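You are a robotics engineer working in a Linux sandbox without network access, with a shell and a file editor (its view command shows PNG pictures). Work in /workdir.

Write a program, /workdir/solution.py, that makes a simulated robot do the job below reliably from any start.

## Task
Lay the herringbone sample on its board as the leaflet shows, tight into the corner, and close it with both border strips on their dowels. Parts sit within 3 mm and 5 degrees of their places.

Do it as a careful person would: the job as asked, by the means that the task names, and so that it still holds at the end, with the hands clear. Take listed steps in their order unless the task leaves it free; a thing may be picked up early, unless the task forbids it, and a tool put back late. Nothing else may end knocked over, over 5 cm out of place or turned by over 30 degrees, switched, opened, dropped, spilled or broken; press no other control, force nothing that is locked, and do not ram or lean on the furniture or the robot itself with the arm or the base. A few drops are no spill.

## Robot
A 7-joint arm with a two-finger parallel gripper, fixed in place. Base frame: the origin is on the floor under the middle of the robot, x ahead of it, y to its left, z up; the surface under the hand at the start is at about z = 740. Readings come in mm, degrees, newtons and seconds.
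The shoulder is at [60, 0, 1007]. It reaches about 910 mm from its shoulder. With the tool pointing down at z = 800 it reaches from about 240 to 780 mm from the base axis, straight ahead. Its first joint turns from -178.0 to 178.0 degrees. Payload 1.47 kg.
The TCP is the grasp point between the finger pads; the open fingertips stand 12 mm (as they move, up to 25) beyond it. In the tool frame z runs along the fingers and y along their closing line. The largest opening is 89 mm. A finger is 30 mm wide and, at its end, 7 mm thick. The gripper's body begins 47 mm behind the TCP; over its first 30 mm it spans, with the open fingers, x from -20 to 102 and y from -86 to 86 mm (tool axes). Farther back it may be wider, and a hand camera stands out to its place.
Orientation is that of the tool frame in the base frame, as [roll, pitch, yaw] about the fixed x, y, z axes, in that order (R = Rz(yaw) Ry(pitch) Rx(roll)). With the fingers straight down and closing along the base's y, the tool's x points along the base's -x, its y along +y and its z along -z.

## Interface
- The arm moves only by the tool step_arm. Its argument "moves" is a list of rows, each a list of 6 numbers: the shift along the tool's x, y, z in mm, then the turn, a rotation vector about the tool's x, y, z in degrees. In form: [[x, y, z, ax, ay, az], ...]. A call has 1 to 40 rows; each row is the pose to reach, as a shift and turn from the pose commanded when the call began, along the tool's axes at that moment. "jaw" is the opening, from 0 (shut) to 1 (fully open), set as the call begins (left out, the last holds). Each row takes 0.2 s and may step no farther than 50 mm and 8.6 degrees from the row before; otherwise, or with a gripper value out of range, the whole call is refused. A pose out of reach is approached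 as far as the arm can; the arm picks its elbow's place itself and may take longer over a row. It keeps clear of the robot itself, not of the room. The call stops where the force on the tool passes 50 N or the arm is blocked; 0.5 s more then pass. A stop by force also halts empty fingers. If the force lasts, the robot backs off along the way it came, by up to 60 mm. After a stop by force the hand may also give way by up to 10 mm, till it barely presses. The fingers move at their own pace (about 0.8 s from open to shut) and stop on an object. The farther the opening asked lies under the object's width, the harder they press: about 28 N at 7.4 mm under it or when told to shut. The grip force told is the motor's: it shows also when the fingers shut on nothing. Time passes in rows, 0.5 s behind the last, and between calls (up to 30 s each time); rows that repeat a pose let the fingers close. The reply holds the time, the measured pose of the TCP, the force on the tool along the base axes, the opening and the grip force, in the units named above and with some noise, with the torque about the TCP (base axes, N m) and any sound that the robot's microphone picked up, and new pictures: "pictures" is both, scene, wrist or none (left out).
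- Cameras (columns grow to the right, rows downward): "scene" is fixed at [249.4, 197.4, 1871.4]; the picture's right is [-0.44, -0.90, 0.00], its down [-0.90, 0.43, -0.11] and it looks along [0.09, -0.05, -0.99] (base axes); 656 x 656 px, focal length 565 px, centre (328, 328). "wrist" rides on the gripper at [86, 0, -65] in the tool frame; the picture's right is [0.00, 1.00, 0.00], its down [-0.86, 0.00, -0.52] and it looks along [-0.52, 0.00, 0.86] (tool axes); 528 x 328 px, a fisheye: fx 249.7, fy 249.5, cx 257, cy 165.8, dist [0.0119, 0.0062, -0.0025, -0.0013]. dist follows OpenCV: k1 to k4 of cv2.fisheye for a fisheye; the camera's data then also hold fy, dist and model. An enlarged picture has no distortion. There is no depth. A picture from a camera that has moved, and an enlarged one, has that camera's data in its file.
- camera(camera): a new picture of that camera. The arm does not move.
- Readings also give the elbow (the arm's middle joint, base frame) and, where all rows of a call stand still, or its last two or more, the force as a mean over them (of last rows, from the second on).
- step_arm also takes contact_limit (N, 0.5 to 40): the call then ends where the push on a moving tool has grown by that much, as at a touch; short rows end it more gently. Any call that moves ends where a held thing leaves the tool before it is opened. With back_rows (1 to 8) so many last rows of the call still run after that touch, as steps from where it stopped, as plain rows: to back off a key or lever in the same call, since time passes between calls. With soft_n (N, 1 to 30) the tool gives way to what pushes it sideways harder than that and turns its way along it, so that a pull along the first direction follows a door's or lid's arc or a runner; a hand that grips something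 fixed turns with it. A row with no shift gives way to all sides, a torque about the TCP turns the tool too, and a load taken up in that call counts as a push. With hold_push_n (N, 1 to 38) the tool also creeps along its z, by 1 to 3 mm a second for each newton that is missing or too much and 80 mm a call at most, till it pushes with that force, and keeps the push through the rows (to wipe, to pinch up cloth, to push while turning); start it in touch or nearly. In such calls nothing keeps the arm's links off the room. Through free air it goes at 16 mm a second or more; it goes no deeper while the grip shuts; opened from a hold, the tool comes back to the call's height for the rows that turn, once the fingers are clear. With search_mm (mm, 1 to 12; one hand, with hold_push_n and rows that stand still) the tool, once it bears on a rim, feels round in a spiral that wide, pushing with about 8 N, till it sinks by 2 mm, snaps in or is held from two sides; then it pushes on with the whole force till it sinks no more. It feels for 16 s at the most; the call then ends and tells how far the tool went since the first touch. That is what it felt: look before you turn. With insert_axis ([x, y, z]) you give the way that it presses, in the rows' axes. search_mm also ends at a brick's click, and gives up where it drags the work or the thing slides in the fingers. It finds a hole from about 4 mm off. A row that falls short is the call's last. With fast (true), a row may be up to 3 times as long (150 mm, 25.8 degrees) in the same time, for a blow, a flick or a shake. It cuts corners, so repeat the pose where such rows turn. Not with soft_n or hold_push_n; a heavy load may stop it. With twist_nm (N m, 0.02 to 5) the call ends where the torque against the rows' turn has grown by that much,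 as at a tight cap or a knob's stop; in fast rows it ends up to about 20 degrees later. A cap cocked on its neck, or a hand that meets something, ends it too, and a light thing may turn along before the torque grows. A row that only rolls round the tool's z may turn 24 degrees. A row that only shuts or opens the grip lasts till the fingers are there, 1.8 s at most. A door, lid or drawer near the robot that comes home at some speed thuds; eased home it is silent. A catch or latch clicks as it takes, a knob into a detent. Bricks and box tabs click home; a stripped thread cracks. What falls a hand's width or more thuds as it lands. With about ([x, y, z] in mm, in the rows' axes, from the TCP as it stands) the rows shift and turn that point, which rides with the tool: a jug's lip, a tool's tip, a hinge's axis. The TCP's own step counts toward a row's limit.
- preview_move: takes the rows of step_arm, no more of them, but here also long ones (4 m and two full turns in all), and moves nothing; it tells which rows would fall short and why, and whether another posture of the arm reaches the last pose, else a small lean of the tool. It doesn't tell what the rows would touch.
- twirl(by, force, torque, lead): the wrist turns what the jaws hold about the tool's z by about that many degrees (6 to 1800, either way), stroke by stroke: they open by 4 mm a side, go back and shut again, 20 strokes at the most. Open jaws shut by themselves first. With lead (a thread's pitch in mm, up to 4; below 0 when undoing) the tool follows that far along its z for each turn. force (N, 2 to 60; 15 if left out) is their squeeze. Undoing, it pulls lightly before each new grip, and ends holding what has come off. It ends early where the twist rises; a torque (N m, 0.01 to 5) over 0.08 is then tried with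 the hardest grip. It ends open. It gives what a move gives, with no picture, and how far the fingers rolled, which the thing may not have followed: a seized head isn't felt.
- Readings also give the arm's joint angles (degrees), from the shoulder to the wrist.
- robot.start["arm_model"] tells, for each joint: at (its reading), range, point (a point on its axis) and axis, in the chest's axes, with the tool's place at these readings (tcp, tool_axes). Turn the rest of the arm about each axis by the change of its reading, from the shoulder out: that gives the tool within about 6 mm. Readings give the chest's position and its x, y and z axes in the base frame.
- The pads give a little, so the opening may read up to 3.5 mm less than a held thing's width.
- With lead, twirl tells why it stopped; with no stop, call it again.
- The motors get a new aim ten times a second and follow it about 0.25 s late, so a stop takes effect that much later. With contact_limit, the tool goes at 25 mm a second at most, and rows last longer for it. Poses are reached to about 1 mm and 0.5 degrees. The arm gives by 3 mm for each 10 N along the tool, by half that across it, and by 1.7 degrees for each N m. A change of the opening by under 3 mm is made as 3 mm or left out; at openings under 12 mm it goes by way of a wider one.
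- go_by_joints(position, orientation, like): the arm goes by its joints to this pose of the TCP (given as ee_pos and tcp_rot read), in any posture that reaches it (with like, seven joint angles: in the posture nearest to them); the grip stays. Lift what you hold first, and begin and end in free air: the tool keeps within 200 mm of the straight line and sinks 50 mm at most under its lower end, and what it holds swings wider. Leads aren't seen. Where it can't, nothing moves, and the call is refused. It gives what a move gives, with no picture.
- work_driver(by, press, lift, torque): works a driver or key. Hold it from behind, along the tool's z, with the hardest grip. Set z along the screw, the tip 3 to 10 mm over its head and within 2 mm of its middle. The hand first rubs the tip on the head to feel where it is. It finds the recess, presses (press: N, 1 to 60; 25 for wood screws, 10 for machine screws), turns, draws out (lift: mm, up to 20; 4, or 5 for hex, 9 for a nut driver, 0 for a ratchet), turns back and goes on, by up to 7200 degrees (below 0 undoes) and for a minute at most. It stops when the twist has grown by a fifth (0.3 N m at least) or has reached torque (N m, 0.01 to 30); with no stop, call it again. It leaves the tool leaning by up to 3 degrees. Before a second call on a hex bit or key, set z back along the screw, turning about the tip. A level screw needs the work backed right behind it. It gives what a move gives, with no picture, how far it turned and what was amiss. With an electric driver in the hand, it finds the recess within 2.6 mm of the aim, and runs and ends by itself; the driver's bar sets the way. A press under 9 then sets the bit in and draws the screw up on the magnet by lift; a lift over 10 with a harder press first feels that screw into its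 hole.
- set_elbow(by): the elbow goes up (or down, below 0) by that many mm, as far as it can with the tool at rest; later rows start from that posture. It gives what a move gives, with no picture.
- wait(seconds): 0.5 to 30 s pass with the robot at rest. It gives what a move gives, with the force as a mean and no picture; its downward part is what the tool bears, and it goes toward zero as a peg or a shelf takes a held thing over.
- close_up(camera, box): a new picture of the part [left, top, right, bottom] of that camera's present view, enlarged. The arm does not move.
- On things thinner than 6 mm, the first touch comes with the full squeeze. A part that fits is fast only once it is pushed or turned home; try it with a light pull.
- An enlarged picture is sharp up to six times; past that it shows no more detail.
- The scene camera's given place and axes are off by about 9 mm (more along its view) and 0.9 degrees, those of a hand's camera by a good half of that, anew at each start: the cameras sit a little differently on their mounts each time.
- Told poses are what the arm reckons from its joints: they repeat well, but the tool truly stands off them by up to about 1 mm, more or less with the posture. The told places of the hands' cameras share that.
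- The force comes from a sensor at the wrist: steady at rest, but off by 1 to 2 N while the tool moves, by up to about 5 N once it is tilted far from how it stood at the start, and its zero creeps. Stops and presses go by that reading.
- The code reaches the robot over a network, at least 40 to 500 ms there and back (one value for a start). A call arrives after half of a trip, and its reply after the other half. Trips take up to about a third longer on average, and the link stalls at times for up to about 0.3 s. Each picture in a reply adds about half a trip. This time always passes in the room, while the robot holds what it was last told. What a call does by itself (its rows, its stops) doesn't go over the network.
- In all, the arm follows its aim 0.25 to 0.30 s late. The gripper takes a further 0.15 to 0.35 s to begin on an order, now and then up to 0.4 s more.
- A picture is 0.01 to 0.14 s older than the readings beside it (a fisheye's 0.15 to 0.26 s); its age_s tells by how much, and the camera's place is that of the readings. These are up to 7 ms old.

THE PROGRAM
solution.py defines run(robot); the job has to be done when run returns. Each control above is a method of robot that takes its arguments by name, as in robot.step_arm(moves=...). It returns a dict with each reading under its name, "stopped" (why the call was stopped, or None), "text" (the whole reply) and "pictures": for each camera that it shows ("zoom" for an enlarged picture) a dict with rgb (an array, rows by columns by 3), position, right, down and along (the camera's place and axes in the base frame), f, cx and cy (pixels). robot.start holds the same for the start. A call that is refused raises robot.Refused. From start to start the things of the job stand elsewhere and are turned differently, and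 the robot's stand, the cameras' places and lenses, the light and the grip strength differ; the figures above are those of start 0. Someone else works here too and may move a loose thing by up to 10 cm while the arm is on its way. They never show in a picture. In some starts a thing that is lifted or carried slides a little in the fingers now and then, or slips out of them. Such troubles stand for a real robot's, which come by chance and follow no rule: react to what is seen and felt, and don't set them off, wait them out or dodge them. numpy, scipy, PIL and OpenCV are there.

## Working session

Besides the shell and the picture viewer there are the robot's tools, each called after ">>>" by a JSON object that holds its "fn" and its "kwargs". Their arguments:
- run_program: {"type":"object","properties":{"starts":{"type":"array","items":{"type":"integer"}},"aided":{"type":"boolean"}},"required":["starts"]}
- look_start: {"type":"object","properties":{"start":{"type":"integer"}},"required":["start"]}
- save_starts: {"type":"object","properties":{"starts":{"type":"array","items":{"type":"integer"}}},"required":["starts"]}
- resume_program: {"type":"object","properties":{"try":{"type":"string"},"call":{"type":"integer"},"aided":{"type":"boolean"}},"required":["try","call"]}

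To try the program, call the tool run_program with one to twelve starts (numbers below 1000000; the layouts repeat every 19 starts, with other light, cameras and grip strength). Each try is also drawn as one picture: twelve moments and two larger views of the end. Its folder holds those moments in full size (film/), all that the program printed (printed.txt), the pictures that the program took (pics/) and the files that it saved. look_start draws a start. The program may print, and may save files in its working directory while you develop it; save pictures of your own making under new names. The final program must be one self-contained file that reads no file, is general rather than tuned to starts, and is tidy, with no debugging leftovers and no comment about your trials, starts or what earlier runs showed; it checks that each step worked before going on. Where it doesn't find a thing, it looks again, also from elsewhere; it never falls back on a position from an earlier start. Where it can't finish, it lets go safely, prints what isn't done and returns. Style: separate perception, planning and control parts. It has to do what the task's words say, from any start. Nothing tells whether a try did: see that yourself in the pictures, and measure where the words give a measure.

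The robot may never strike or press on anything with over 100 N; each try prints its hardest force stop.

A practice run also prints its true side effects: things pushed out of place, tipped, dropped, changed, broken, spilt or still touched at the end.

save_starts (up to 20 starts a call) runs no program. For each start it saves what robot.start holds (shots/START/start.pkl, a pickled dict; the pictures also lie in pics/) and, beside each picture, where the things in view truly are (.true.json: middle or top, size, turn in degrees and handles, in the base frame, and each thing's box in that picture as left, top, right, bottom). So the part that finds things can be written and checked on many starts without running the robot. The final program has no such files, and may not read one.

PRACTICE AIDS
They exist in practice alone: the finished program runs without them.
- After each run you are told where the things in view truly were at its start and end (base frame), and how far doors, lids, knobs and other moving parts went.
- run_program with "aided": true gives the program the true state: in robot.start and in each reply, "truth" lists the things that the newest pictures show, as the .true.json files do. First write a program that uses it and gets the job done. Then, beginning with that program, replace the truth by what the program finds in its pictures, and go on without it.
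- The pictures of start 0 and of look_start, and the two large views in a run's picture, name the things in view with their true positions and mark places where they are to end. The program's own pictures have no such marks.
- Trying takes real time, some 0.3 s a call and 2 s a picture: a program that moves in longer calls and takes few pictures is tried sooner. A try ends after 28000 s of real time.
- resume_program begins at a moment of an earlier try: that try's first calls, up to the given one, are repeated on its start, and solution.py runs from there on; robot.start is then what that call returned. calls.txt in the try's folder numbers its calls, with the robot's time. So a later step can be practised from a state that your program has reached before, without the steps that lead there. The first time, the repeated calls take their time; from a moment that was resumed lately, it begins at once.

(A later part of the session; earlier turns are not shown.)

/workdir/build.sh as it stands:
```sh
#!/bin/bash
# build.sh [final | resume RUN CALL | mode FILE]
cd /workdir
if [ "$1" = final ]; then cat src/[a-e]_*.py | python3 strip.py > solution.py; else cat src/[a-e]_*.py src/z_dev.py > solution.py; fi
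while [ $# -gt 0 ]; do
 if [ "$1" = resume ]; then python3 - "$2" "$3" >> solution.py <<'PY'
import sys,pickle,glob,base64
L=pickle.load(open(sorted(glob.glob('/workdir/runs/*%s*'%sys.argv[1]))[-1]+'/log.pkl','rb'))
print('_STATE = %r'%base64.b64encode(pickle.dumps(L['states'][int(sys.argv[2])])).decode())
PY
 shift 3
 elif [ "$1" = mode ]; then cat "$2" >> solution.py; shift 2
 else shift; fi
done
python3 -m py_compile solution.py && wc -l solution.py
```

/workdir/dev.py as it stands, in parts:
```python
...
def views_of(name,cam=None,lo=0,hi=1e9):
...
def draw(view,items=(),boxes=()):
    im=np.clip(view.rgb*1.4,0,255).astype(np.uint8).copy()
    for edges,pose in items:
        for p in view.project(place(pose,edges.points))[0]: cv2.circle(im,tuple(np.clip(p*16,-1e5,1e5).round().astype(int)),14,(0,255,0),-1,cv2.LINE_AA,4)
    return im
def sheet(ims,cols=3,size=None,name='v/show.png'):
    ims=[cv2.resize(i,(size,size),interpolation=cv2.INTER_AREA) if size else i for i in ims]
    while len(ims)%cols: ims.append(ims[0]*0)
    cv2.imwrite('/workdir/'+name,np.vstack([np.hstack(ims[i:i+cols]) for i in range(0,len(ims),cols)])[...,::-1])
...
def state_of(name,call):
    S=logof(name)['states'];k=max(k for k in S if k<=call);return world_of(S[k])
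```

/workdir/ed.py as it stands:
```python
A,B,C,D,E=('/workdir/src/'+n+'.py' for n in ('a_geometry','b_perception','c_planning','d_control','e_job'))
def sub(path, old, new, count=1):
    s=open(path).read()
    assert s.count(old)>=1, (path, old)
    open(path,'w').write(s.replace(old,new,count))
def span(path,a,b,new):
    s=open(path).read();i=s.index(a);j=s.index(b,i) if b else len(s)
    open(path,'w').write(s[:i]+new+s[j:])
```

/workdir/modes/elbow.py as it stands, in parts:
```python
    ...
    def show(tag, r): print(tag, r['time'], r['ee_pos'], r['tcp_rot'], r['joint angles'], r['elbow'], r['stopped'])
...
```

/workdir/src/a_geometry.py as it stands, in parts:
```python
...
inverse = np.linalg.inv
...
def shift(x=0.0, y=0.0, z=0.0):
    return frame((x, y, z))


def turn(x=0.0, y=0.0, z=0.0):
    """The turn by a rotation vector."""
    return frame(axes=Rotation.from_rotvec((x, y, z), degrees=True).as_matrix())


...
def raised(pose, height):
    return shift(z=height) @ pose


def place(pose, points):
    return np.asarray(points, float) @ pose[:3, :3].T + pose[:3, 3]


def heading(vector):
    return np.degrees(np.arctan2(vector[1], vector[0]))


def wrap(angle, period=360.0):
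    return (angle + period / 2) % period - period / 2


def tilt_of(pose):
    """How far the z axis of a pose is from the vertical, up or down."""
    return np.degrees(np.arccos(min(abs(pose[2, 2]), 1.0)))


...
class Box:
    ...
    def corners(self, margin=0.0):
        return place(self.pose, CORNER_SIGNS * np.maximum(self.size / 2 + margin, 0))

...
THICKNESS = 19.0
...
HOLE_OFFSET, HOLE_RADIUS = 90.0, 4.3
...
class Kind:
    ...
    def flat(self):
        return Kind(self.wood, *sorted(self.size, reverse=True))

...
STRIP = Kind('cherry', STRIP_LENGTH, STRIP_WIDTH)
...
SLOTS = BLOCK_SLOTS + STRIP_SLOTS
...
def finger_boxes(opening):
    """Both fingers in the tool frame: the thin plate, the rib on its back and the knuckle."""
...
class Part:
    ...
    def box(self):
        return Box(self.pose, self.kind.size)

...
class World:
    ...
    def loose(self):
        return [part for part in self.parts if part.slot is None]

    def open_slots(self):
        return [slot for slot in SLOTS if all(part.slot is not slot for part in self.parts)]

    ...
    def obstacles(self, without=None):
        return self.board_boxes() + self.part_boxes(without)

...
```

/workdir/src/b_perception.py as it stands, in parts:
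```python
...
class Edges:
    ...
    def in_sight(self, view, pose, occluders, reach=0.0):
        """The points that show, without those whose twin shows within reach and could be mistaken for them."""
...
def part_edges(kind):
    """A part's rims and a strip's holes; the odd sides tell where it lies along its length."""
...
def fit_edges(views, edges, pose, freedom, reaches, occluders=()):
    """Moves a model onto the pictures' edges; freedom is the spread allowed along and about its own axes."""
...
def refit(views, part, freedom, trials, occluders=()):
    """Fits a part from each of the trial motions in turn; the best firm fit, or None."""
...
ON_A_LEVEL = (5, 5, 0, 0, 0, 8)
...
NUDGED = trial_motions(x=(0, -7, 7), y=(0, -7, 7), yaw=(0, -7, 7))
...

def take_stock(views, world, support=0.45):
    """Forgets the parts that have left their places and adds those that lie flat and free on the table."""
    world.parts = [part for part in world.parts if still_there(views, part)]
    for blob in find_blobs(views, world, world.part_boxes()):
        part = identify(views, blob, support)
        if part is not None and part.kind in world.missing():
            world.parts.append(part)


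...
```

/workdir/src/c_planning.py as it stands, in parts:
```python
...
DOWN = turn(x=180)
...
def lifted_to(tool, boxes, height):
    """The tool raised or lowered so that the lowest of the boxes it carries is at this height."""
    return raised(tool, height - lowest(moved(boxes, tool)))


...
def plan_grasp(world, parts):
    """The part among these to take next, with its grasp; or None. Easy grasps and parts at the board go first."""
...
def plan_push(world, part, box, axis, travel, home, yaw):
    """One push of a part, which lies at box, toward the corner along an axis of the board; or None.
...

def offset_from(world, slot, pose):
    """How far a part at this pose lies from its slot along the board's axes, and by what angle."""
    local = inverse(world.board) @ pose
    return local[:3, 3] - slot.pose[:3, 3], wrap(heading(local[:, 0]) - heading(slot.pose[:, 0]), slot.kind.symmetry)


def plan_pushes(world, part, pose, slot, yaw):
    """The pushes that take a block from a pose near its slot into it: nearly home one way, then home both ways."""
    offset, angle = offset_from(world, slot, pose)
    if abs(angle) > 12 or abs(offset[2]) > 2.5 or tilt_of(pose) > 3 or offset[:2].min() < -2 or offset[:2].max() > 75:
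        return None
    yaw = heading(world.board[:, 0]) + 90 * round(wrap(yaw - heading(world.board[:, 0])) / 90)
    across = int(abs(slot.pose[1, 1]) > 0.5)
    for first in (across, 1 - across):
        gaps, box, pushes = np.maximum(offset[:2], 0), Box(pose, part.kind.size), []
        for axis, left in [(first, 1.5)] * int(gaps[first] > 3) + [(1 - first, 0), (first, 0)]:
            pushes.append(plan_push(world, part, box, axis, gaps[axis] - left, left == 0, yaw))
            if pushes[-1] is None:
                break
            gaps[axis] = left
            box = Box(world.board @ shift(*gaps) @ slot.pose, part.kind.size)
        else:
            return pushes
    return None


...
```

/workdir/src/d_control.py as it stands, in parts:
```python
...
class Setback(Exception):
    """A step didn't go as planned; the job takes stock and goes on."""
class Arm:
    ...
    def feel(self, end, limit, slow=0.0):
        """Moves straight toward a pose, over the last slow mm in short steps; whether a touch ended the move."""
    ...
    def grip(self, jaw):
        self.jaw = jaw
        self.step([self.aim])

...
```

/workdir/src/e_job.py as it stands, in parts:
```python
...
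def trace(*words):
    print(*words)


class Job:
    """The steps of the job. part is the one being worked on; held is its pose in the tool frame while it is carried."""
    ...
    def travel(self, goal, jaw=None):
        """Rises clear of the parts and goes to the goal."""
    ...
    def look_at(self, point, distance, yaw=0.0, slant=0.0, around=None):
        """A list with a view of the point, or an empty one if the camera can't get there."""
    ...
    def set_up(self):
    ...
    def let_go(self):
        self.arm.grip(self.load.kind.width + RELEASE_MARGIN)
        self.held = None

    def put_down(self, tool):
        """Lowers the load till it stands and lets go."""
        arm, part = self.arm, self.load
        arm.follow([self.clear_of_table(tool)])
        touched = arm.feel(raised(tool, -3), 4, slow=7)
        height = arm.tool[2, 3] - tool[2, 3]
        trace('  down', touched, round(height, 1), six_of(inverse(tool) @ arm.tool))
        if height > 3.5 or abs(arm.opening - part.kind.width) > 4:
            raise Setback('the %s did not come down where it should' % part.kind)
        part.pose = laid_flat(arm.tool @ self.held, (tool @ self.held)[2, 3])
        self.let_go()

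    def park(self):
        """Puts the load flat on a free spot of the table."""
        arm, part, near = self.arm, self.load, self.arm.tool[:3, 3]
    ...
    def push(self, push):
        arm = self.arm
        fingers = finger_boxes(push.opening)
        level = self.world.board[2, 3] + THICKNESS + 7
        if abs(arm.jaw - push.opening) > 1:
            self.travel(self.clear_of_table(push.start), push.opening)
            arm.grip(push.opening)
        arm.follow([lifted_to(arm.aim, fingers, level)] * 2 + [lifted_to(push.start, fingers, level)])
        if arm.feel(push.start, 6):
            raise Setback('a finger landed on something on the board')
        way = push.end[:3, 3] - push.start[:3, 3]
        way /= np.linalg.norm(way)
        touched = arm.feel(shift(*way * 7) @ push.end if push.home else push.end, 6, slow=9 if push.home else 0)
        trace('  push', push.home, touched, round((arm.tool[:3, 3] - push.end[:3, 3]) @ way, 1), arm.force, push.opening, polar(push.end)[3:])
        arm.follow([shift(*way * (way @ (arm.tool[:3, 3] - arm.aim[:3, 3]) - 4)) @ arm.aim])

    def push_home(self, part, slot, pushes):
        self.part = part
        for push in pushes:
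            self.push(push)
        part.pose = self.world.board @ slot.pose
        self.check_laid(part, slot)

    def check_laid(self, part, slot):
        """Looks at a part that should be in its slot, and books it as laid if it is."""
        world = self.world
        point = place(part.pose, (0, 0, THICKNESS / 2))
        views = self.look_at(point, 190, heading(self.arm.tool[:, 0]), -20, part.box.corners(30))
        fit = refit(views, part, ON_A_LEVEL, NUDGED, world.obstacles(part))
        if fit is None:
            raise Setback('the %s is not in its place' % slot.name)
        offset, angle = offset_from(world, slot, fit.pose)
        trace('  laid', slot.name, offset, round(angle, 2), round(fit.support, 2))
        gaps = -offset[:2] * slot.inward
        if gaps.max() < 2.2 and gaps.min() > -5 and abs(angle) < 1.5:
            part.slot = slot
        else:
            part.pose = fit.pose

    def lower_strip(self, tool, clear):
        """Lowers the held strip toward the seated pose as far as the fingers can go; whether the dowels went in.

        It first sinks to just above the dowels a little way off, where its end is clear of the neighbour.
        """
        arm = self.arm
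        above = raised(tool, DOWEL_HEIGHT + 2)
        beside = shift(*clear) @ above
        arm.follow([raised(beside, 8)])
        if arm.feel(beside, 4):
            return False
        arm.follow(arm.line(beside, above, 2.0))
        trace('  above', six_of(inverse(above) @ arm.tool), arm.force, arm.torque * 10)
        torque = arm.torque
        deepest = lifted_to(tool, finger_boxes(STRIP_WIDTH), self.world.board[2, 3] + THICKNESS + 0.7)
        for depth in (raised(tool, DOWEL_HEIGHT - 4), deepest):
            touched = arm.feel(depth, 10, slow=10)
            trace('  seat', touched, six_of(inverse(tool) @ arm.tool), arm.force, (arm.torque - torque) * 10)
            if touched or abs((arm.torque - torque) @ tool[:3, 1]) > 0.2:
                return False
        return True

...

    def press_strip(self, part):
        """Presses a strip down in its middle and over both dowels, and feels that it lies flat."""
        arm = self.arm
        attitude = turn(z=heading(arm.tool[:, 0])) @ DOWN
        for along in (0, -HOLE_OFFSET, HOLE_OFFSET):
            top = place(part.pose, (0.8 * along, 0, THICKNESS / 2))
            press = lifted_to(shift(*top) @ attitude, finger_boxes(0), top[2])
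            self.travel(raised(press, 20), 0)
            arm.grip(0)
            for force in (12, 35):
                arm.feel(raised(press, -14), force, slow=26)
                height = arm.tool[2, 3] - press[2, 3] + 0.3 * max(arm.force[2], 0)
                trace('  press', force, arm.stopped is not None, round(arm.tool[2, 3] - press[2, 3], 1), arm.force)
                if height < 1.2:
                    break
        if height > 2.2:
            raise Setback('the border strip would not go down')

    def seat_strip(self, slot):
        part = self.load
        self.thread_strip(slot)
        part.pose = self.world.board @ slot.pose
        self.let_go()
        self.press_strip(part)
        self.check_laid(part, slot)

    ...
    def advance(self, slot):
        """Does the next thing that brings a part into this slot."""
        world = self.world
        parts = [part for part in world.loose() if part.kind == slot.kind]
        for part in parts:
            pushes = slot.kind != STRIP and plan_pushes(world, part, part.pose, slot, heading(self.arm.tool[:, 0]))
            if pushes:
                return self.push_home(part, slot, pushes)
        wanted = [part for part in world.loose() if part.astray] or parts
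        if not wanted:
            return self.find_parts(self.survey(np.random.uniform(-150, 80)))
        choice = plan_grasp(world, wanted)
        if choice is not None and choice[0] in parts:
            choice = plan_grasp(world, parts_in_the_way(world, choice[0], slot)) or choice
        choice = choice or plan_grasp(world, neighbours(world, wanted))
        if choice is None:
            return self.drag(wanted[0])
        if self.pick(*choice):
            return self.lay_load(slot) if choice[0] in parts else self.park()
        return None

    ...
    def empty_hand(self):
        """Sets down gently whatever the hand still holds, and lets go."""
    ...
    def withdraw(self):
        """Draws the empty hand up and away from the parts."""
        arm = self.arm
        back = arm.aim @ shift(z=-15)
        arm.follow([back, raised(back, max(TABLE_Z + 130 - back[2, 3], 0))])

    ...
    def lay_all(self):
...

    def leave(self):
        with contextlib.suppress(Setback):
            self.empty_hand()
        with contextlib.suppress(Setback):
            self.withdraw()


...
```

```bash
cd /workdir && head -75 runs/019_start1/trace.txt | cut -c1-170
```

```text
[0] near border strip 1
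[0]   pick border strip 19.0 [584.9 334.9 749.5   0.    0.   91.3] cost 0.0 [622.6  32.5 776.6  58.7  -0.    0. ]
[2]   sight border strip [-1.3 -0.4 -0.2] 0.96
[8]   hold [ 1.5 -0.6  0.9  0.1 -0.3 -0.1] 0.95
[11]   above [-0.4 -0.  -0.1  0.1  0.   0.2] [ 0.  -1.1 -0.6] [1.7 0.  0.1]
[12]   seat False [  0.1   0.3 -11.4   0.1   0.1   0.2] [ 0.3 -0.9 -0.7] [0.2 0.3 0.1]
[13]   seat False [ 0.1  0.1 -8.8  0.1  0.   0.2] [ 0.2 -1.2 -0.8] [0.1 0.3 0.2]
[18]   press 12 True 0.0 [ 0.3 -1.1 -0.1]
[22]   press 12 True 0.0 [ 0.3 -0.8 -0.2]
[26]   press 12 True 0.0 [ 0.8 -1.1  0.2]
[29]   laid near border strip [-0.3  0.5  0. ] -0.09 0.97
[29] right border strip 1
[29]   pick border strip 19.0 [ 677.9 -263.5  749.5    0.     0.     0.6] cost 0.0 [671.7 -23.1 776.6  23.7   0.    0. ]
[31]   sight border strip [-0.2 -0.6  0.1] 0.96
[37]   hold [ 1.3  0.2  1.3  0.1 -0.2 -0. ] 0.86
[40]   above [ 0.7 -0.1  0.1 -0.1  0.1  0.2] [ 0.3 -1.3 -0.9] [2.  0.3 0.1]
[41]   seat False [  0.4  -0.1 -10.5  -0.1   0.2   0.1] [ 2.4 -0.5 -0.2] [-0.2 -0.4  0.2]
[42]   seat False [  0.4  -0.1 -10.1  -0.1   0.1   0.1] [ 2.9 -1.2  0.2] [-0.6 -0.2  0.3]
[47]   press 12 True -0.1 [-0.1 -1.   0.8]
[51]   press 12 True -0.2 [-0.8 -0.8  2.3]
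[55]   press 12 True -0.2 [ 0.6 -1.2  0.5]
[58] Taking stock again: the right border strip is not in its place.
[65]   search around [ 466.9 -102.3  759. ] missing ['border strip']
[65]     candidate border strip 19.0 2.05 0.8 [ 467.3 -102.   761.7    0.7   -0.2    0.1]
[65]     candidate border strip 19.0 2.17 0.79 [ 467.4 -102.1  761.5    0.     0.     0.1]
[65]   search 2.17 ('border strip', 19.0, array([ 467.4, -102.1,  761.5,    0. ,    0. ,    0.1]))
[65] right border strip 2
[65]   drag border strip [ 467.4 -102.1  761.5    0.     0.     0.1] [ 13.5 -32.3   0. ]
[76]   search around [ 467.4 -102.1  759. ] missing ['border strip']
[76]     candidate border strip 19.0 2.08 0.77 [ 467.7 -102.4  762.     0.8   -0.3    0.1]
[76]     candidate border strip 19.0 2.25 0.83 [ 467.8 -102.5  761.5    0.     0.     0. ]
[76]   search 2.25 ('border strip', 19.0, array([ 467.8, -102.5,  761.5,    0. ,    0. ,    0. ]))
[76] right border strip 3
[76]   drag border strip [ 467.8 -102.5  761.5    0.     0.     0. ] [ 13.4 -32.3   0. ]
[87]   search around [ 467.8 -102.5  759. ] missing ['border strip']
[87]     candidate border strip 19.0 2.03 0.76 [ 467.6 -102.4  761.8    0.7   -0.2    0.1]
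[87]     candidate border strip 19.0 2.21 0.82 [ 467.7 -102.4  761.5    0.     0.     0.1]
[87]   search 2.21 ('border strip', 19.0, array([ 467.7, -102.4,  761.5,    0. ,    0. ,    0.1]))
[87] right border strip 4
[87]   drag border strip [ 467.7 -102.4  761.5    0.     0.     0.1] [ 13.4 -32.3   0. ]
[98]   search around [ 467.7 -102.4  759. ] missing ['border strip']
[98]     candidate border strip 19.0 2.05 0.8 [ 467.9 -102.4  761.9    0.3   -0.1    0.1]
[98]     candidate border strip 19.0 2.21 0.82 [ 467.9 -102.4  761.5    0.     0.     0.1]
[98]   search 2.21 ('border strip', 19.0, array([ 467.9, -102.4,  761.5,    0. ,    0. ,    0.1]))
[98] right border strip 5
[98]   drag border strip [ 467.9 -102.4  761.5    0.     0.     0.1] [ 13.4 -32.3   0. ]
[109]   search around [ 467.9 -102.4  759. ] missing ['border strip']
[109]     candidate border strip 19.0 2.06 0.81 [ 467.6 -102.6  762.2    0.1   -0.3    0. ]
[109]     candidate border strip 19.0 2.2 0.81 [ 467.6 -102.6  761.5    0.     0.     0. ]
[109]   search 2.2 ('border strip', 19.0, array([ 467.6, -102.6,  761.5,    0. ,    0. ,    0. ]))
[109] right border strip 6
[109]   drag border strip [ 467.6 -102.6  761.5    0.     0.     0. ] [ 13.4 -32.3   0. ]
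[120]   search around [ 467.6 -102.6  759. ] missing ['border strip']
[120]     candidate border strip 19.0 2.09 0.81 [ 467.6 -102.5  761.5    0.2   -0.1    0.1]
[120]     candidate border strip 19.0 2.18 0.8 [ 467.7 -102.5  761.5    0.     0.     0.1]
[120]   search 2.18 ('border strip', 19.0, array([ 467.7, -102.5,  761.5,    0. ,    0. ,    0.1]))
[120] right border strip 7
[120]   drag border strip [ 467.7 -102.5  761.5    0.     0.     0.1] [ 13.4 -32.3   0. ]
[132]   search around [ 467.7 -102.5  759. ] missing ['border strip']
[132]     candidate border strip 19.0 2.07 0.82 [ 467.7 -102.5  762.1    0.    -0.2    0.1]
[132]     candidate border strip 19.0 2.23 0.83 [ 467.8 -102.6  761.5    0.     0.     0.1]
[132]   search 2.23 ('border strip', 19.0, array([ 467.8, -102.6,  761.5,    0. ,    0. ,    0.1]))
[132] right border strip 8
[132]   drag border strip [ 467.8 -102.6  761.5    0.     0.     0.1] [ 13.4 -32.3   0. ]
[144]   search around [ 467.8 -102.6  759. ] missing ['border strip']
[144]   search 1.69 ('border strip', 19.0, array([ 467.5, -105.7,  761.8,  -21.4,    0.1,    0.1]))
[144] right border strip 9
[144]   drag border strip [ 467.5 -105.7  761.8  -21.4    0.1    0.1] [  0. -35.   0.]
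[156]   search around [ 467.5 -105.7  759. ] missing ['border strip']
[156]     candidate border strip 19.0 2.06 0.8 [ 467.5 -102.4  761.7    0.6   -0.2    0.1]
[156]     candidate border strip 19.0 2.17 0.8 [ 467.6 -102.4  761.5    0.     0.     0.1]
[156]   search 2.17 ('border strip', 19.0, array([ 467.6, -102.4,  761.5,    0. ,    0. ,    0.1]))
[156] right border strip 10
[156]   drag border strip [ 467.6 -102.4  761.5    0.     0.     0.1] [ 13.4 -32.3   0. ]
[168]   search around [ 467.6 -102.4  759. ] missing ['border strip']
```

View /workdir/runs/019_start1/film.png

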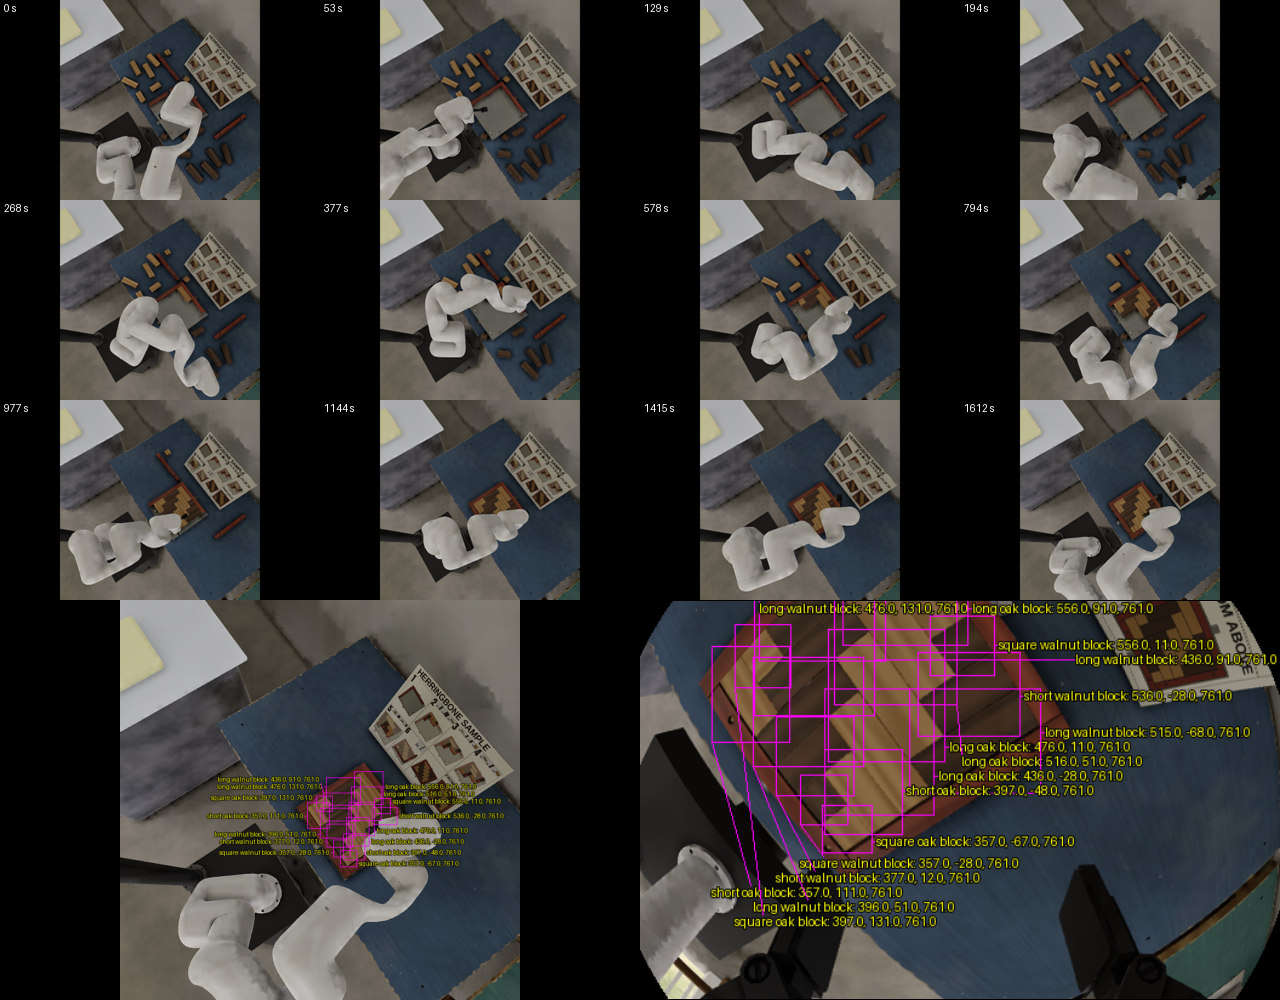

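```bash
cd /workdir && cat > t2.py <<'EOF'
from dev import *
w,cam=state_of('019_start1',29)
V,cam=views_of('019_start1',cam,58,58);v=V[58]
p=w.loose()[0];p.pose=w.board@SLOTS[-1].pose
f=fit_edges([v],part_edges(STRIP),p.pose,ON_A_LEVEL,(5.,3.,1.5),w.obstacles(p));print(f.sought,f.hits,f.support,offset_from(w,SLOTS[-1],f.pose))
sheet([draw(v),draw(v,[(part_edges(STRIP).in_sight(v,f.pose,w.obstacles(p)),f.pose)])],2,600)
EOF
python3 t2.py
```

```text
[64  8 64  0  0 20  0 20] [52  3 55  0  0 13  0 20] 0.8125 (array([-0.7,  0.3,  0. ]), np.float64(0.014493984987481667))
```

View /workdir/v/show.png

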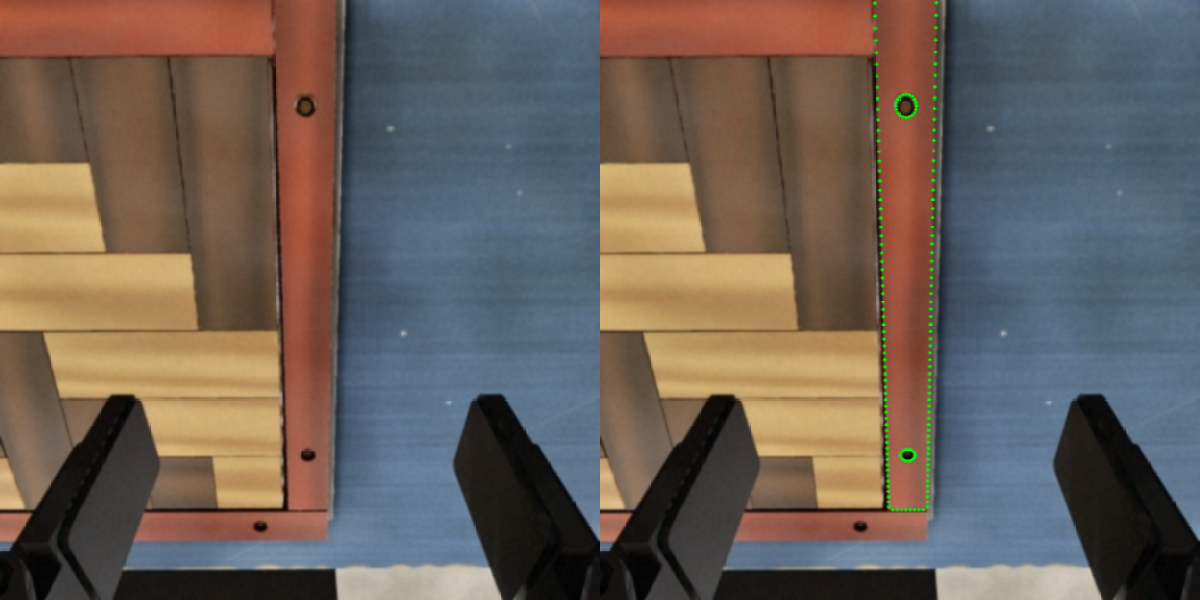

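```bash
cd /workdir && python3 - <<'EOF'
from ed import *
sub(B,'''def take_stock(''','''def fit_laid(views, world, part):
    """The fit of a part that should lie in its slot, where a tight joint may hide one of its edges; or None."""
    occluders = world.obstacles(part)
    fit = refit(views, part, ON_A_LEVEL, NUDGED, occluders)
    if fit is None and views:
        fit = fit_edges(views, part_edges(part.kind), part.pose, ON_A_LEVEL, (3.0, 1.5), occluders)
        return fit if fit.support > 0.68 else None
    return fit


def take_stock(''')
span(C,'def offset_from(','def plan_pushes(','''def offset_from(world, slot, pose):
    """How far a part at this pose lies from its slot along the board's axes, and by what angle."""
    local = inverse(world.board) @ pose
    return local[:3, 3] - slot.pose[:3, 3], wrap(heading(local[:, 0]) - heading(slot.pose[:, 0]), slot.kind.symmetry)


def in_slot(world, slot, pose, play):
    """Whether a part at this pose is in its slot. It can't be deeper in the corner, so that way only counts as error."""
    offset, angle = offset_from(world, slot, pose)
    gaps = -offset[:2] * slot.inward
    return gaps.max() < play and gaps.min() > -5 and abs(offset[2]) < 3 and abs(angle) < play and tilt_of(pose) < 2


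''')
sub(A,'''    def open_slots(self):''','''    def laid(self):
        return [part for part in self.parts if part.slot is not None]

    def open_slots(self):''')
span(E,'    def check_laid(','    def lower_strip(','''    def check_laid(self, part, slot):
        """Looks at a part that should be in its slot, and books it as laid if it is."""
        world = self.world
        point = place(part.pose, (0, 0, THICKNESS / 2))
        views = self.look_at(point, 190, heading(self.arm.tool[:, 0]), -20, part.box.corners(30))
        fit = fit_laid(views, world, part)
        if fit is None:
            raise Setback('the %s is not in its place' % slot.name)
        trace('  laid', slot.name, *offset_from(world, slot, fit.pose), round(fit.support, 2))
        if in_slot(world, slot, fit.pose, 2.0):
            part.slot = slot
        else:
            part.pose = fit.pose

    def inspect(self):
        """Looks over the whole board; the pose of each laid part, or None where it doesn't show."""
        world = self.world
        views = [view for yaw in (-45, 45) for view in self.look_at(world.middle, 330, yaw, -8)]
        fits = {part: fit_laid(views, world, part) for part in world.laid()}
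        trace('  inspect', [fit and (tuple(offset_from(world, p.slot, fit.pose)[0][:2].round(1).tolist()), round(float(fit.support), 1)) for p, fit in fits.items()])
        return {part: fit and fit.pose for part, fit in fits.items()}

    def tighten(self):
        """Pushes back the outer blocks that stand out, so that the strips have room."""
        world = self.world
        for part, pose in self.inspect().items():
            if pose is None or part.kind == STRIP:
                continue
            for axis, gap in enumerate(offset_from(world, part.slot, pose)[0][:2]):
                push = gap > 1.8 and plan_push(world, part, Box(pose, part.kind.size), axis, gap, True, 0)
                if push:
                    self.push(push)

''')
sub(E,'''        if abs(arm.jaw - push.opening) > 1:
''','''        if abs(arm.jaw - push.opening) > 1 or np.linalg.norm(arm.aim[:3, 3] - push.start[:3, 3]) > 200:
''')
sub(E,'''        self.let_go()
        self.press_strip(part)
        self.check_laid(part, slot)
''','''        self.let_go()
        self.press_strip(part, slot)
''')
span(E,'    def press_strip(','    def seat_strip(','''    def press_strip(self, part, slot):
        """Presses a strip down in its middle and near both dowels, and feels that it lies flat."""
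        arm, self.part = self.arm, part
        attitude = turn(z=heading(arm.tool[:, 0])) @ DOWN
        for along in (0, -0.8 * HOLE_OFFSET, 0.8 * HOLE_OFFSET):
            top = place(part.pose, (along, 0, THICKNESS / 2))
            press = lifted_to(shift(*top) @ attitude, finger_boxes(0), top[2])
            self.travel(raised(press, 20), 0)
            arm.grip(0)
            for force in (12, 35):
                arm.feel(raised(press, -14), force, slow=26)
                height = arm.tool[2, 3] - press[2, 3]
                trace('  press', force, arm.stopped is not None, round(height, 1), arm.force)
                if height < 1.5:
                    break
            if along and height > 2.2:
                raise Setback('the %s would not go down' % slot.name)
        self.check_laid(part, slot)

''')
sub(E,'''            pushes = slot.kind != STRIP and plan_pushes(world, part, part.pose, slot, heading(self.arm.tool[:, 0]))
            if pushes:
                return self.push_home(part, slot, pushes)
''','''            if slot.kind == STRIP and in_slot(world, slot, part.pose, 3.0):
                return self.press_strip(part, slot)
            pushes = slot.kind != STRIP and plan_pushes(world, part, part.pose, slot, heading(self.arm.tool[:, 0]))
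            if pushes:
                return self.push_home(part, slot, pushes)
''')
sub(E,'''        choice = plan_grasp(world, wanted)
''','''        if slot.kind == STRIP and not any(part.astray for part in wanted):
            self.tighten()
        choice = plan_grasp(world, wanted)
''')
span(E,'    def leave(self):',None,'''    def undone(self):
        """The slots that are open or, by a last look, don't hold their part."""
        world = self.world
        if world is None or world.open_slots():
            return SLOTS if world is None else world.open_slots()
        return [part.slot for part, pose in self.inspect().items()
                if pose is None or not in_slot(world, part.slot, pose, 3.0)]

    def leave(self):
        with contextlib.suppress(Setback):
            self.empty_hand()
        with contextlib.suppress(Setback):
            self.withdraw()


def run(robot):
    job = Job(robot)
    try:
        job.set_up()
        job.lay_all()
    except (Failure, Setback) as reason:
        print('Stopping: %s.' % reason)
    job.leave()
    undone = job.undone()
    if undone:
        print('Not done, or not seen in place: %s.' % '; '.join(slot.name for slot in undone))
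    else:
        print('The sample is laid and closed with both border strips.')
''')
EOF
./build.sh
```

```text
2002 solution.py
```

>>> {"fn": "run_program", "kwargs": {"starts": [2,6,13,17]}}

```text
start 2: the program ran to its end; ended at 1658 s after 802 calls; force stops 0; side effects: none; picture: runs/020_start2/film.png
truly, at the start (base frame, mm): long oak block middle [245.0, 597.0, 749.0], turned -95.0 degrees; square walnut block middle [384.0, -217.0, 749.0], turned 4.0 degrees; long walnut block middle [256.0, -352.0, 749.0], turned -98.0 degrees; long oak block middle [323.0, 478.0, 749.0], turned -75.0 degrees; square oak block middle [427.0, 259.0, 749.0], turned -105.0 degrees; short walnut block middle [310.0, -129.0, 749.0], turned -109.0 degrees; long walnut block middle [324.0, -305.0, 749.0], turned -89.0 degrees; long oak block middle [395.0, 420.0, 749.0], turned -88.0 degrees; short oak block middle [335.0, 256.0, 749.0], turned 179.0 degrees; long walnut block middle [391.0, -319.0, 749.0], turned 99.0 degrees; long walnut block middle [501.0, -211.0, 749.0], turned -97.0 degrees; long oak block middle [462.0, 495.0, 749.0], turned -87.0 degrees; short walnut block middle [481.0, -92.0, 749.0], turned 2.0 degrees; short oak block middle [233.0, 260.0, 749.0], turned 42.0 degrees; square walnut block middle [223.0, -38.0, 749.0], turned 33.0 degrees; square oak block middle [692.0, 426.0, 749.0], turned 32.0 degrees
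truly, at the end (base frame, mm): long oak block middle [506.0, 141.0, 761.0], turned -90.0 degrees; square walnut block middle [506.0, 61.0, 761.0], turned 0.0 degrees; long walnut block middle [387.0, 141.0, 761.0], turned 0.0 degrees; long oak block middle [466.0, 101.0, 761.0], turned 90.0 degrees; square oak block middle [347.0, 181.0, 761.0], turned -180.0 degrees; short walnut block middle [486.0, 22.0, 761.0], turned 0.0 degrees; long walnut block middle [346.0, 101.0, 761.0], turned 0.0 degrees; long oak block middle [426.0, 61.0, 761.0], turned -90.0 degrees; short oak block middle [347.0, 2.0, 761.0], turned -90.0 degrees; long walnut block middle [426.0, 181.0, 761.0], turned 180.0 degrees; long walnut block middle [466.0, -18.0, 761.0], turned 0.0 degrees; long oak block middle [386.0, 21.0, 761.0], turned -90.0 degrees; short walnut block middle [327.0, 62.0, 761.0], turned 0.0 degrees; short oak block middle [307.0, 161.0, 761.0], turned -90.0 degrees; square walnut block middle [307.0, 22.0, 761.0], turned 0.0 degrees; square oak block middle [461.0, 421.0, 749.0], turned 1.0 degrees
Taking stock again: the arm was stopped (stopped in row 3: the held thing left the tool; the commanded pose is now the measured one).
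Taking stock again: the arm was stopped (stopped in row 3: the held thing left the tool; the commanded pose is now the measured one).
Taking stock again: the arm was stopped (stopped in row 3: the held thing left the tool; the commanded pose is now the measured one).
Taking stock again: the short walnut block sits oddly in the fingers.
Taking stock again: the square oak block keeps sliding in the fingers.
Stopping: the square oak block at row 6, column 6 would not go into its place.
Not done, or not seen in place: square oak block at row 6, column 6; near border strip; right border strip.
calls 802 cpu 57

start 6: the program ran to its end; ended at 1592 s after 805 calls; force stops 0; side effects: none; picture: runs/020_start6/film.png
truly, at the start (base frame, mm): long oak block middle [450.0, 425.0, 749.0], turned -104.0 degrees; square walnut block middle [603.0, -190.0, 749.0], turned 63.0 degrees; long walnut block middle [434.0, -404.0, 749.0], turned -92.0 degrees; long oak block middle [524.0, 458.0, 749.0], turned -93.0 degrees; square oak block middle [677.0, 319.0, 749.0], turned 94.0 degrees; short walnut block middle [492.0, -143.0, 749.0], turned 5.0 degrees; long walnut block middle [518.0, -374.0, 749.0], turned -79.0 degrees; long oak block middle [625.0, 472.0, 749.0], turned -30.0 degrees; short oak block middle [493.0, 237.0, 749.0], turned -117.0 degrees; long walnut block middle [600.0, -366.0, 749.0], turned -85.0 degrees; long walnut block middle [670.0, -379.0, 749.0], turned -96.0 degrees; long oak block middle [814.0, 321.0, 749.0], turned 107.0 degrees; short walnut block middle [499.0, -250.0, 749.0], turned 107.0 degrees; short oak block middle [585.0, 298.0, 749.0], turned 62.0 degrees; square walnut block middle [814.0, -268.0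, 749.0], turned -70.0 degrees; square oak block middle [635.0, 209.0, 749.0], turned -69.0 degrees
truly, at the end (base frame, mm): long oak block middle [706.0, 91.0, 761.0], turned 90.0 degrees; square walnut block middle [706.0, 11.0, 761.0], turned 90.0 degrees; long walnut block middle [587.0, 91.0, 761.0], turned 0.0 degrees; long oak block middle [666.0, 51.0, 761.0], turned 90.0 degrees; square oak block middle [641.0, 300.0, 749.0], turned 117.0 degrees; short walnut block middle [526.0, 12.0, 761.0], turned 0.0 degrees; long walnut block middle [626.0, 131.0, 761.0], turned 0.0 degrees; long oak block middle [626.0, 11.0, 761.0], turned -90.0 degrees; long walnut block middle [546.0, 51.0, 761.0], turned 0.0 degrees; long walnut block middle [666.0, -68.0, 761.0], turned 0.0 degrees; long oak block middle [586.0, -29.0, 761.0], turned 90.0 degrees; short walnut block middle [686.0, -28.0, 761.0], turned 180.0 degrees; short oak block middle [547.0, -48.0, 761.0], turned -90.0 degrees; square walnut block middle [507.0, -28.0, 761.0], turned -90.0 degrees; square oak block middle [547.0, 131.0, 761.0], turned 0.0 degrees; cherry border strip middle [726.0, -262.0, 749.0], turned -91.0 degrees
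Taking stock again: the arm was stopped (stopped in row 8: the held thing left the tool; the commanded pose is now the measured one).
Taking stock again: the fingers missed the short oak block.
Taking stock again: the fingers missed the long oak block.
Taking stock again: the long oak block sits oddly in the fingers.
Taking stock again: the arm was stopped (stopped in row 3: the held thing left the tool; the commanded pose is now the measured one).
Taking stock again: the square walnut block did not come down where it should.
Taking stock again: the arm was stopped (stopped in row 3: the held thing left the tool; the commanded pose is now the measured one).
Stopping: the square oak block at row 6, column 6 would not go into its place.
Not done, or not seen in place: square oak block at row 6, column 6; near border strip; right border strip.
calls 805 cpu 53

start 13: the program ran to its end; ended at 1569 s after 869 calls; force stops 0; side effects: none; picture: runs/020_start13/film.png
truly, at the start (base frame, mm): long oak block middle [254.0, 482.0, 749.0], turned -102.0 degrees; square walnut block middle [346.0, -116.0, 749.0], turned 74.0 degrees; long walnut block middle [243.0, -337.0, 749.0], turned 77.0 degrees; long oak block middle [333.0, 488.0, 749.0], turned -91.0 degrees; square oak block middle [223.0, 140.0, 749.0], turned -66.0 degrees; short walnut block middle [261.0, -136.0, 749.0], turned -114.0 degrees; long walnut block middle [332.0, -282.0, 749.0], turned -68.0 degrees; long oak block middle [405.0, 415.0, 749.0], turned -84.0 degrees; short oak block middle [229.0, 292.0, 749.0], turned -90.0 degrees; long walnut block middle [639.0, -274.0, 749.0], turned 162.0 degrees; long walnut block middle [459.0, -291.0, 749.0], turned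 -83.0 degrees; long oak block middle [469.0, 507.0, 749.0], turned -89.0 degrees; short walnut block middle [463.0, -126.0, 749.0], turned -113.0 degrees; short oak block middle [319.0, 292.0, 749.0], turned -96.0 degrees; square walnut block middle [582.0, 118.0, 749.0], turned -74.0 degrees; square oak block middle [404.0, 279.0, 749.0], turned 3.0 degrees
truly, at the end (base frame, mm): long oak block middle [386.0, 22.0, 761.0], turned -90.0 degrees; square walnut block middle [506.0, 61.0, 761.0], turned 180.0 degrees; long walnut block middle [346.0, 101.0, 761.0], turned -180.0 degrees; long oak block middle [506.0, 141.0, 761.0], turned -90.0 degrees; square oak block middle [347.0, 181.0, 761.0], turned -90.0 degrees; short walnut block middle [327.0, 62.0, 761.0], turned 0.0 degrees; long walnut block middle [387.0, 141.0, 761.0], turned 0.0 degrees; long oak block middle [426.0, 61.0, 761.0], turned -90.0 degrees; short oak block middle [307.0, 161.0, 761.0], turned -90.0 degrees; long walnut block middle [426.0, 181.0, 761.0], turned -180.0 degrees; long walnut block middle [466.0, -18.0, 761.0], turned 0.0 degrees; long oak block middle [466.0, 101.0, 761.0], turned -90.0 degrees; short walnut block middle [486.0, 22.0, 761.0], turned 180.0 degrees; short oak block middle [347.0, 2.0, 761.0], turned -90.0 degrees; square walnut block middle [307.0, 22.0, 761.0], turned -90.0 degrees; square oak block middle [402.0, 321.0, 749.0], turned 43.0 degrees
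Taking stock again: the long oak block keeps sliding in the fingers.
Taking stock again: the long oak block keeps sliding in the fingers.
Taking stock again: the long oak block keeps sliding in the fingers.
Taking stock again: the arm was stopped (stopped in row 3: the held thing left the tool; the commanded pose is now the measured one).
Taking stock again: the short oak block keeps sliding in the fingers.
Taking stock again: the short oak block keeps sliding in the fingers.
Stopping: the square oak block at row 6, column 6 would not go into its place.
Not done, or not seen in place: square oak block at row 6, column 6; near border strip; right border strip.
calls 869 cpu 42

start 17: the program ran to its end; ended at 1981 s after 796 calls; force stops 0; side effects: none; picture: runs/020_start17/film.png
truly, at the start (base frame, mm): long oak block middle [393.0, 512.0, 749.0], turned -92.0 degrees; square walnut block middle [900.0, -178.0, 749.0], turned -84.0 degrees; long walnut block middle [414.0, -370.0, 749.0], turned -88.0 degrees; long oak block middle [480.0, 479.0, 749.0], turned -83.0 degrees; square oak block middle [629.0, 274.0, 749.0], turned 31.0 degrees; short walnut block middle [400.0, -164.0, 749.0], turned -80.0 degrees; long walnut block middle [474.0, -305.0, 749.0], turned -89.0 degrees; long oak block middle [553.0, 499.0, 749.0], turned -83.0 degrees; short oak block middle [386.0, 294.0, 749.0], turned 79.0 degrees; long walnut block middle [580.0, -352.0, 749.0], turned -86.0 degrees; long walnut block middle [586.0, -250.0, 749.0], turned -177.0 degrees; long oak block middle [636.0, 479.0, 749.0], turned -82.0 degrees; short walnut block middle [510.0, -164.0, 749.0], turned -106.0 degrees; short oak block middle [463.0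, 304.0, 749.0], turned -78.0 degrees; square walnut block middle [595.0, -110.0, 749.0], turned 107.0 degrees; square oak block middle [586.0, 370.0, 749.0], turned 18.0 degrees
truly, at the end (base frame, mm): long oak block middle [576.0, 61.0, 761.0], turned -90.0 degrees; square walnut block middle [900.0, -178.0, 749.0], turned -84.0 degrees; long walnut block middle [414.0, -370.0, 749.0], turned -88.0 degrees; long oak block middle [656.0, 141.0, 761.0], turned 90.0 degrees; square oak block middle [497.0, 181.0, 761.0], turned 0.0 degrees; short walnut block middle [636.0, 21.0, 761.0], turned 0.0 degrees; long walnut block middle [474.0, -305.0, 749.0], turned -89.0 degrees; long oak block middle [616.0, 101.0, 761.0], turned 90.0 degrees; short oak block middle [441.0, 399.0, 749.0], turned 1.0 degrees; long walnut block middle [576.0, 181.0, 761.0], turned 0.0 degrees; long walnut block middle [536.0, 141.0, 761.0], turned -180.0 degrees; long oak block middle [636.0, 479.0, 749.0], turned -82.0 degrees; short walnut block middle [510.0, -164.0, 749.0], turned -106.0 degrees; short oak block middle [441.0, 319.0, 749.0], turned 175.0 degrees; square walnut block middle [656.0, 61.0, 761.0], turned 180.0 degrees; square oak block middle [586.0, 370.0, 749.0], turned 18.0 degrees
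Taking stock again: the long oak block is not where it was.
Taking stock again: the long oak block keeps sliding in the fingers.
Taking stock again: the long oak block keeps sliding in the fingers.
Taking stock again: the square walnut block keeps sliding in the fingers.
Taking stock again: the short oak block keeps sliding in the fingers.
Taking stock again: the short oak block keeps sliding in the fingers.
Taking stock again: the short oak block keeps sliding in the fingers.
Taking stock again: the short oak block keeps sliding in the fingers.
Taking stock again: the short oak block keeps sliding in the fingers.
Taking stock again: the short oak block keeps sliding in the fingers.
Taking stock again: the short oak block keeps sliding in the fingers.
Taking stock again: the short oak block keeps sliding in the fingers.
Taking stock again: the short oak block keeps sliding in the fingers.
Taking stock again: the short oak block keeps sliding in the fingers.
Taking stock again: the short oak block keeps sliding in the fingers.
Taking stock again: the short oak block keeps sliding in the fingers.
Taking stock again: the short oak block keeps sliding in the fingers.
Taking stock again: the short oak block keeps sliding in the fingers.
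Taking stock again: the short oak block keeps sliding in the fingers.
Taking stock again: the short oak block keeps sliding in the fingers.
Stopping: the short oak block at row 6, column 1 would not go into its place.
Not done, or not seen in place: short oak block at row 6, column 1; long walnut block at row 4, column 3; long walnut block at row 1, column 6; long oak block at row 4, column 4; short walnut block at row 5, column 4; short oak block at row 5, column 5; square walnut block at row 6, column 5; square oak block at row 6, column 6; near border strip; right border strip.
calls 796 cpu 72
```

```bash
cd /workdir; grep -A14 'square oak block at row 6, column 6 1$' runs/020_start2/trace.txt | cut -c1-170; echo ...; grep -A8 'square oak block at row 6, column 6 1$' runs/020_start6/trace.txt | cut -c1-170; echo ...; grep -B9 -m2 'keeps sliding' runs/020_start17/trace.txt | cut -c1-170; echo ...; grep -B7 'keeps sliding' runs/020_start17/trace.txt | tail -8 | cut -c1-170; echo ...; grep -B6 -m1 'keeps sliding' runs/020_start13/trace.txt | cut -c1-170
```

```text
[581] square oak block at row 6, column 6 1
[581]   pick square oak block 19.0 [692.8 425.5 749.5   0.    0.   32.3] cost 12.0 [757.5  33.9 770.2  -1.7  -0.  -12. ]
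[584]   sight square oak block [-0.3  0.8  0. ] 1.0
[590]   hold [-1.1  0.6 -0.9 -0.  -0.9  0. ] 0.92
[592]   hold [ 0.7 -0.2  0.2  0.1  0.5  0. ] 0.94
[594]   hold [-1.  -0.2  0.2  0.   0.1 -0.1] 0.86
[594] Taking stock again: the square oak block keeps sliding in the fingers.
[607]   search around [460.7 420.2 759. ] missing ['square oak block']
[607]     candidate square oak block 19.0 3.18 0.99 [461.8 419.8 750.4  -1.    1.    1.9]
[607]     candidate square oak block 19.0 3.29 0.98 [461.8 419.7 749.5   0.    0.    1.8]
[607]     candidate square oak block 19.0 3.18 0.99 [461.8 419.8 750.4  -1.    0.9   1.9]
[607]     candidate square oak block 19.0 3.29 0.98 [461.8 419.7 749.5   0.    0.    1.8]
[607]     candidate square oak block 19.0 3.18 0.99 [461.8 419.8 750.4  -0.    1.5  91.9]
[607]     candidate square oak block 19.0 3.29 0.98 [461.8 419.7 749.5   0.    0.   91.8]
[607]     candidate square oak block 19.0 3.18 0.99 [ 461.8  419.8  750.4   -1.4   -1.5 -178.1]
...
[610] square oak block at row 6, column 6 1
[610]   pick square oak block 19.0 [ 677.6  319.5  749.5   -0.    -0.  -176.5] cost 0.0 [695.4  27.4 770.1 -23.9   0.    0. ]
[612]   sight square oak block [ 0.3 -0.2  0.2] 1.0
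[619]   hold [ 1.  -0.5 -1.1  0.  -0.8 -0.1] 0.89
[619]   park [ 640.   300.   749.5   -0.     0.  -152.7]
[621]   down False -0.7 [ 0.9 -0.4  0.7 -0.  -0.2  0.1]
[622] square oak block at row 6, column 6 2
[622]   pick square oak block 19.0 [ 640.6  300.8  749.5   -0.    -0.  -152.8] cost 0.0 [653.9  27.4 770.1  -0.1  -0.   -0. ]
[625]   sight square oak block [-1.  -0.3  0. ] 1.0
...
[35]     candidate long oak block 19.0 3.16 0.84 [392.2 592.9 749.5   0.    0.   88.9]
[35]     candidate long oak block 40.0 2.23 0.52 [390.7 592.9 753.6  39.6  38.4  82.7]
[35]   search 3.16 ('long oak block', 19.0, array([392.2, 592.9, 749.5,   0. ,   0. ,  88.9]))
[35] long oak block at row 1, column 1 2
[35]   pick long oak block 19.0 [392.2 592.9 749.5   0.    0.   88.9] cost 0.0 [679.7  60.7 770.1  28.1   0.    0. ]
[37]   sight long oak block [-0.2 -0.1 -0. ] 1.0
[43]   hold [-0.1  0.3 -0.5 -0.2  0.4  0.5] 0.95
[46]   hold [ 0.1 -0.3  0.1  0.  -0.2 -0.3] 0.95
[49]   hold [-0.1  0.3 -0.1 -0.2  0.1 -0. ] 0.92
[49] Taking stock again: the long oak block keeps sliding in the fingers.
[63]   search around [520.1 340.2 759. ] missing []
[63] long oak block at row 1, column 1 3
[63]   pick long oak block 19.0 [478.9 478.9 749.5   0.    0.   96.7] cost 0.0 [636.2  48.8 770.1  47.9   0.    0. ]
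[65]   sight long oak block [-0.   0.1 -0. ] 1.0
[71]   hold [-0.5  0.4 -0.4 -0.1  0.5  0.3] 0.92
[74]   hold [ 0.5 -0.6 -0.3  0.1 -0.3  0. ] 0.96
[77]   hold [-0.5  0.8  1.  -0.2  0.3 -0.1] 0.92
[77] Taking stock again: the long oak block keeps sliding in the fingers.
...
[768]   search around [439.9 319.7 759. ] missing []
[768] short oak block at row 6, column 1 16
[768]   pick short oak block 19.0 [440.6 318.9 749.5   0.    0.  175.5] cost 0.0 [496.5  40.  770.1 -44.4  -0.   -0. ]
[770]   sight short oak block [-0.3 -0.4 -0.1] 1.0
[776]   hold [ 0.6 -0.6 -0.8 -0.1 -0.5 -0.1] 0.95
[779]   hold [-0.3  0.6  0.4 -0.1  0.5  0.1] 0.98
[782]   hold [ 0.7 -0.8 -0.3 -0.  -0.7 -0.1] 0.96
[782] Taking stock again: the short oak block keeps sliding in the fingers.
...
[24] long oak block at row 1, column 1 1
[24]   pick long oak block 19.0 [253.3 481.9 749.5   0.    0.   77.6] cost 0.0 [519.2  68.1 770.1   9.5   0.    0. ]
[26]   sight long oak block [-0.1 -0.  -0. ] 1.0
[33]   hold [ 0.3  0.3 -0.2 -0.1  0.3  0. ] 0.88
[36]   hold [-0.1 -0.9  0.2  0.   0.3  0.1] 0.96
[39]   hold [-0.1  1.2 -4.1 -0.2  0.1  0.1] 0.91
[39] Taking stock again: the long oak block keeps sliding in the fingers.
```

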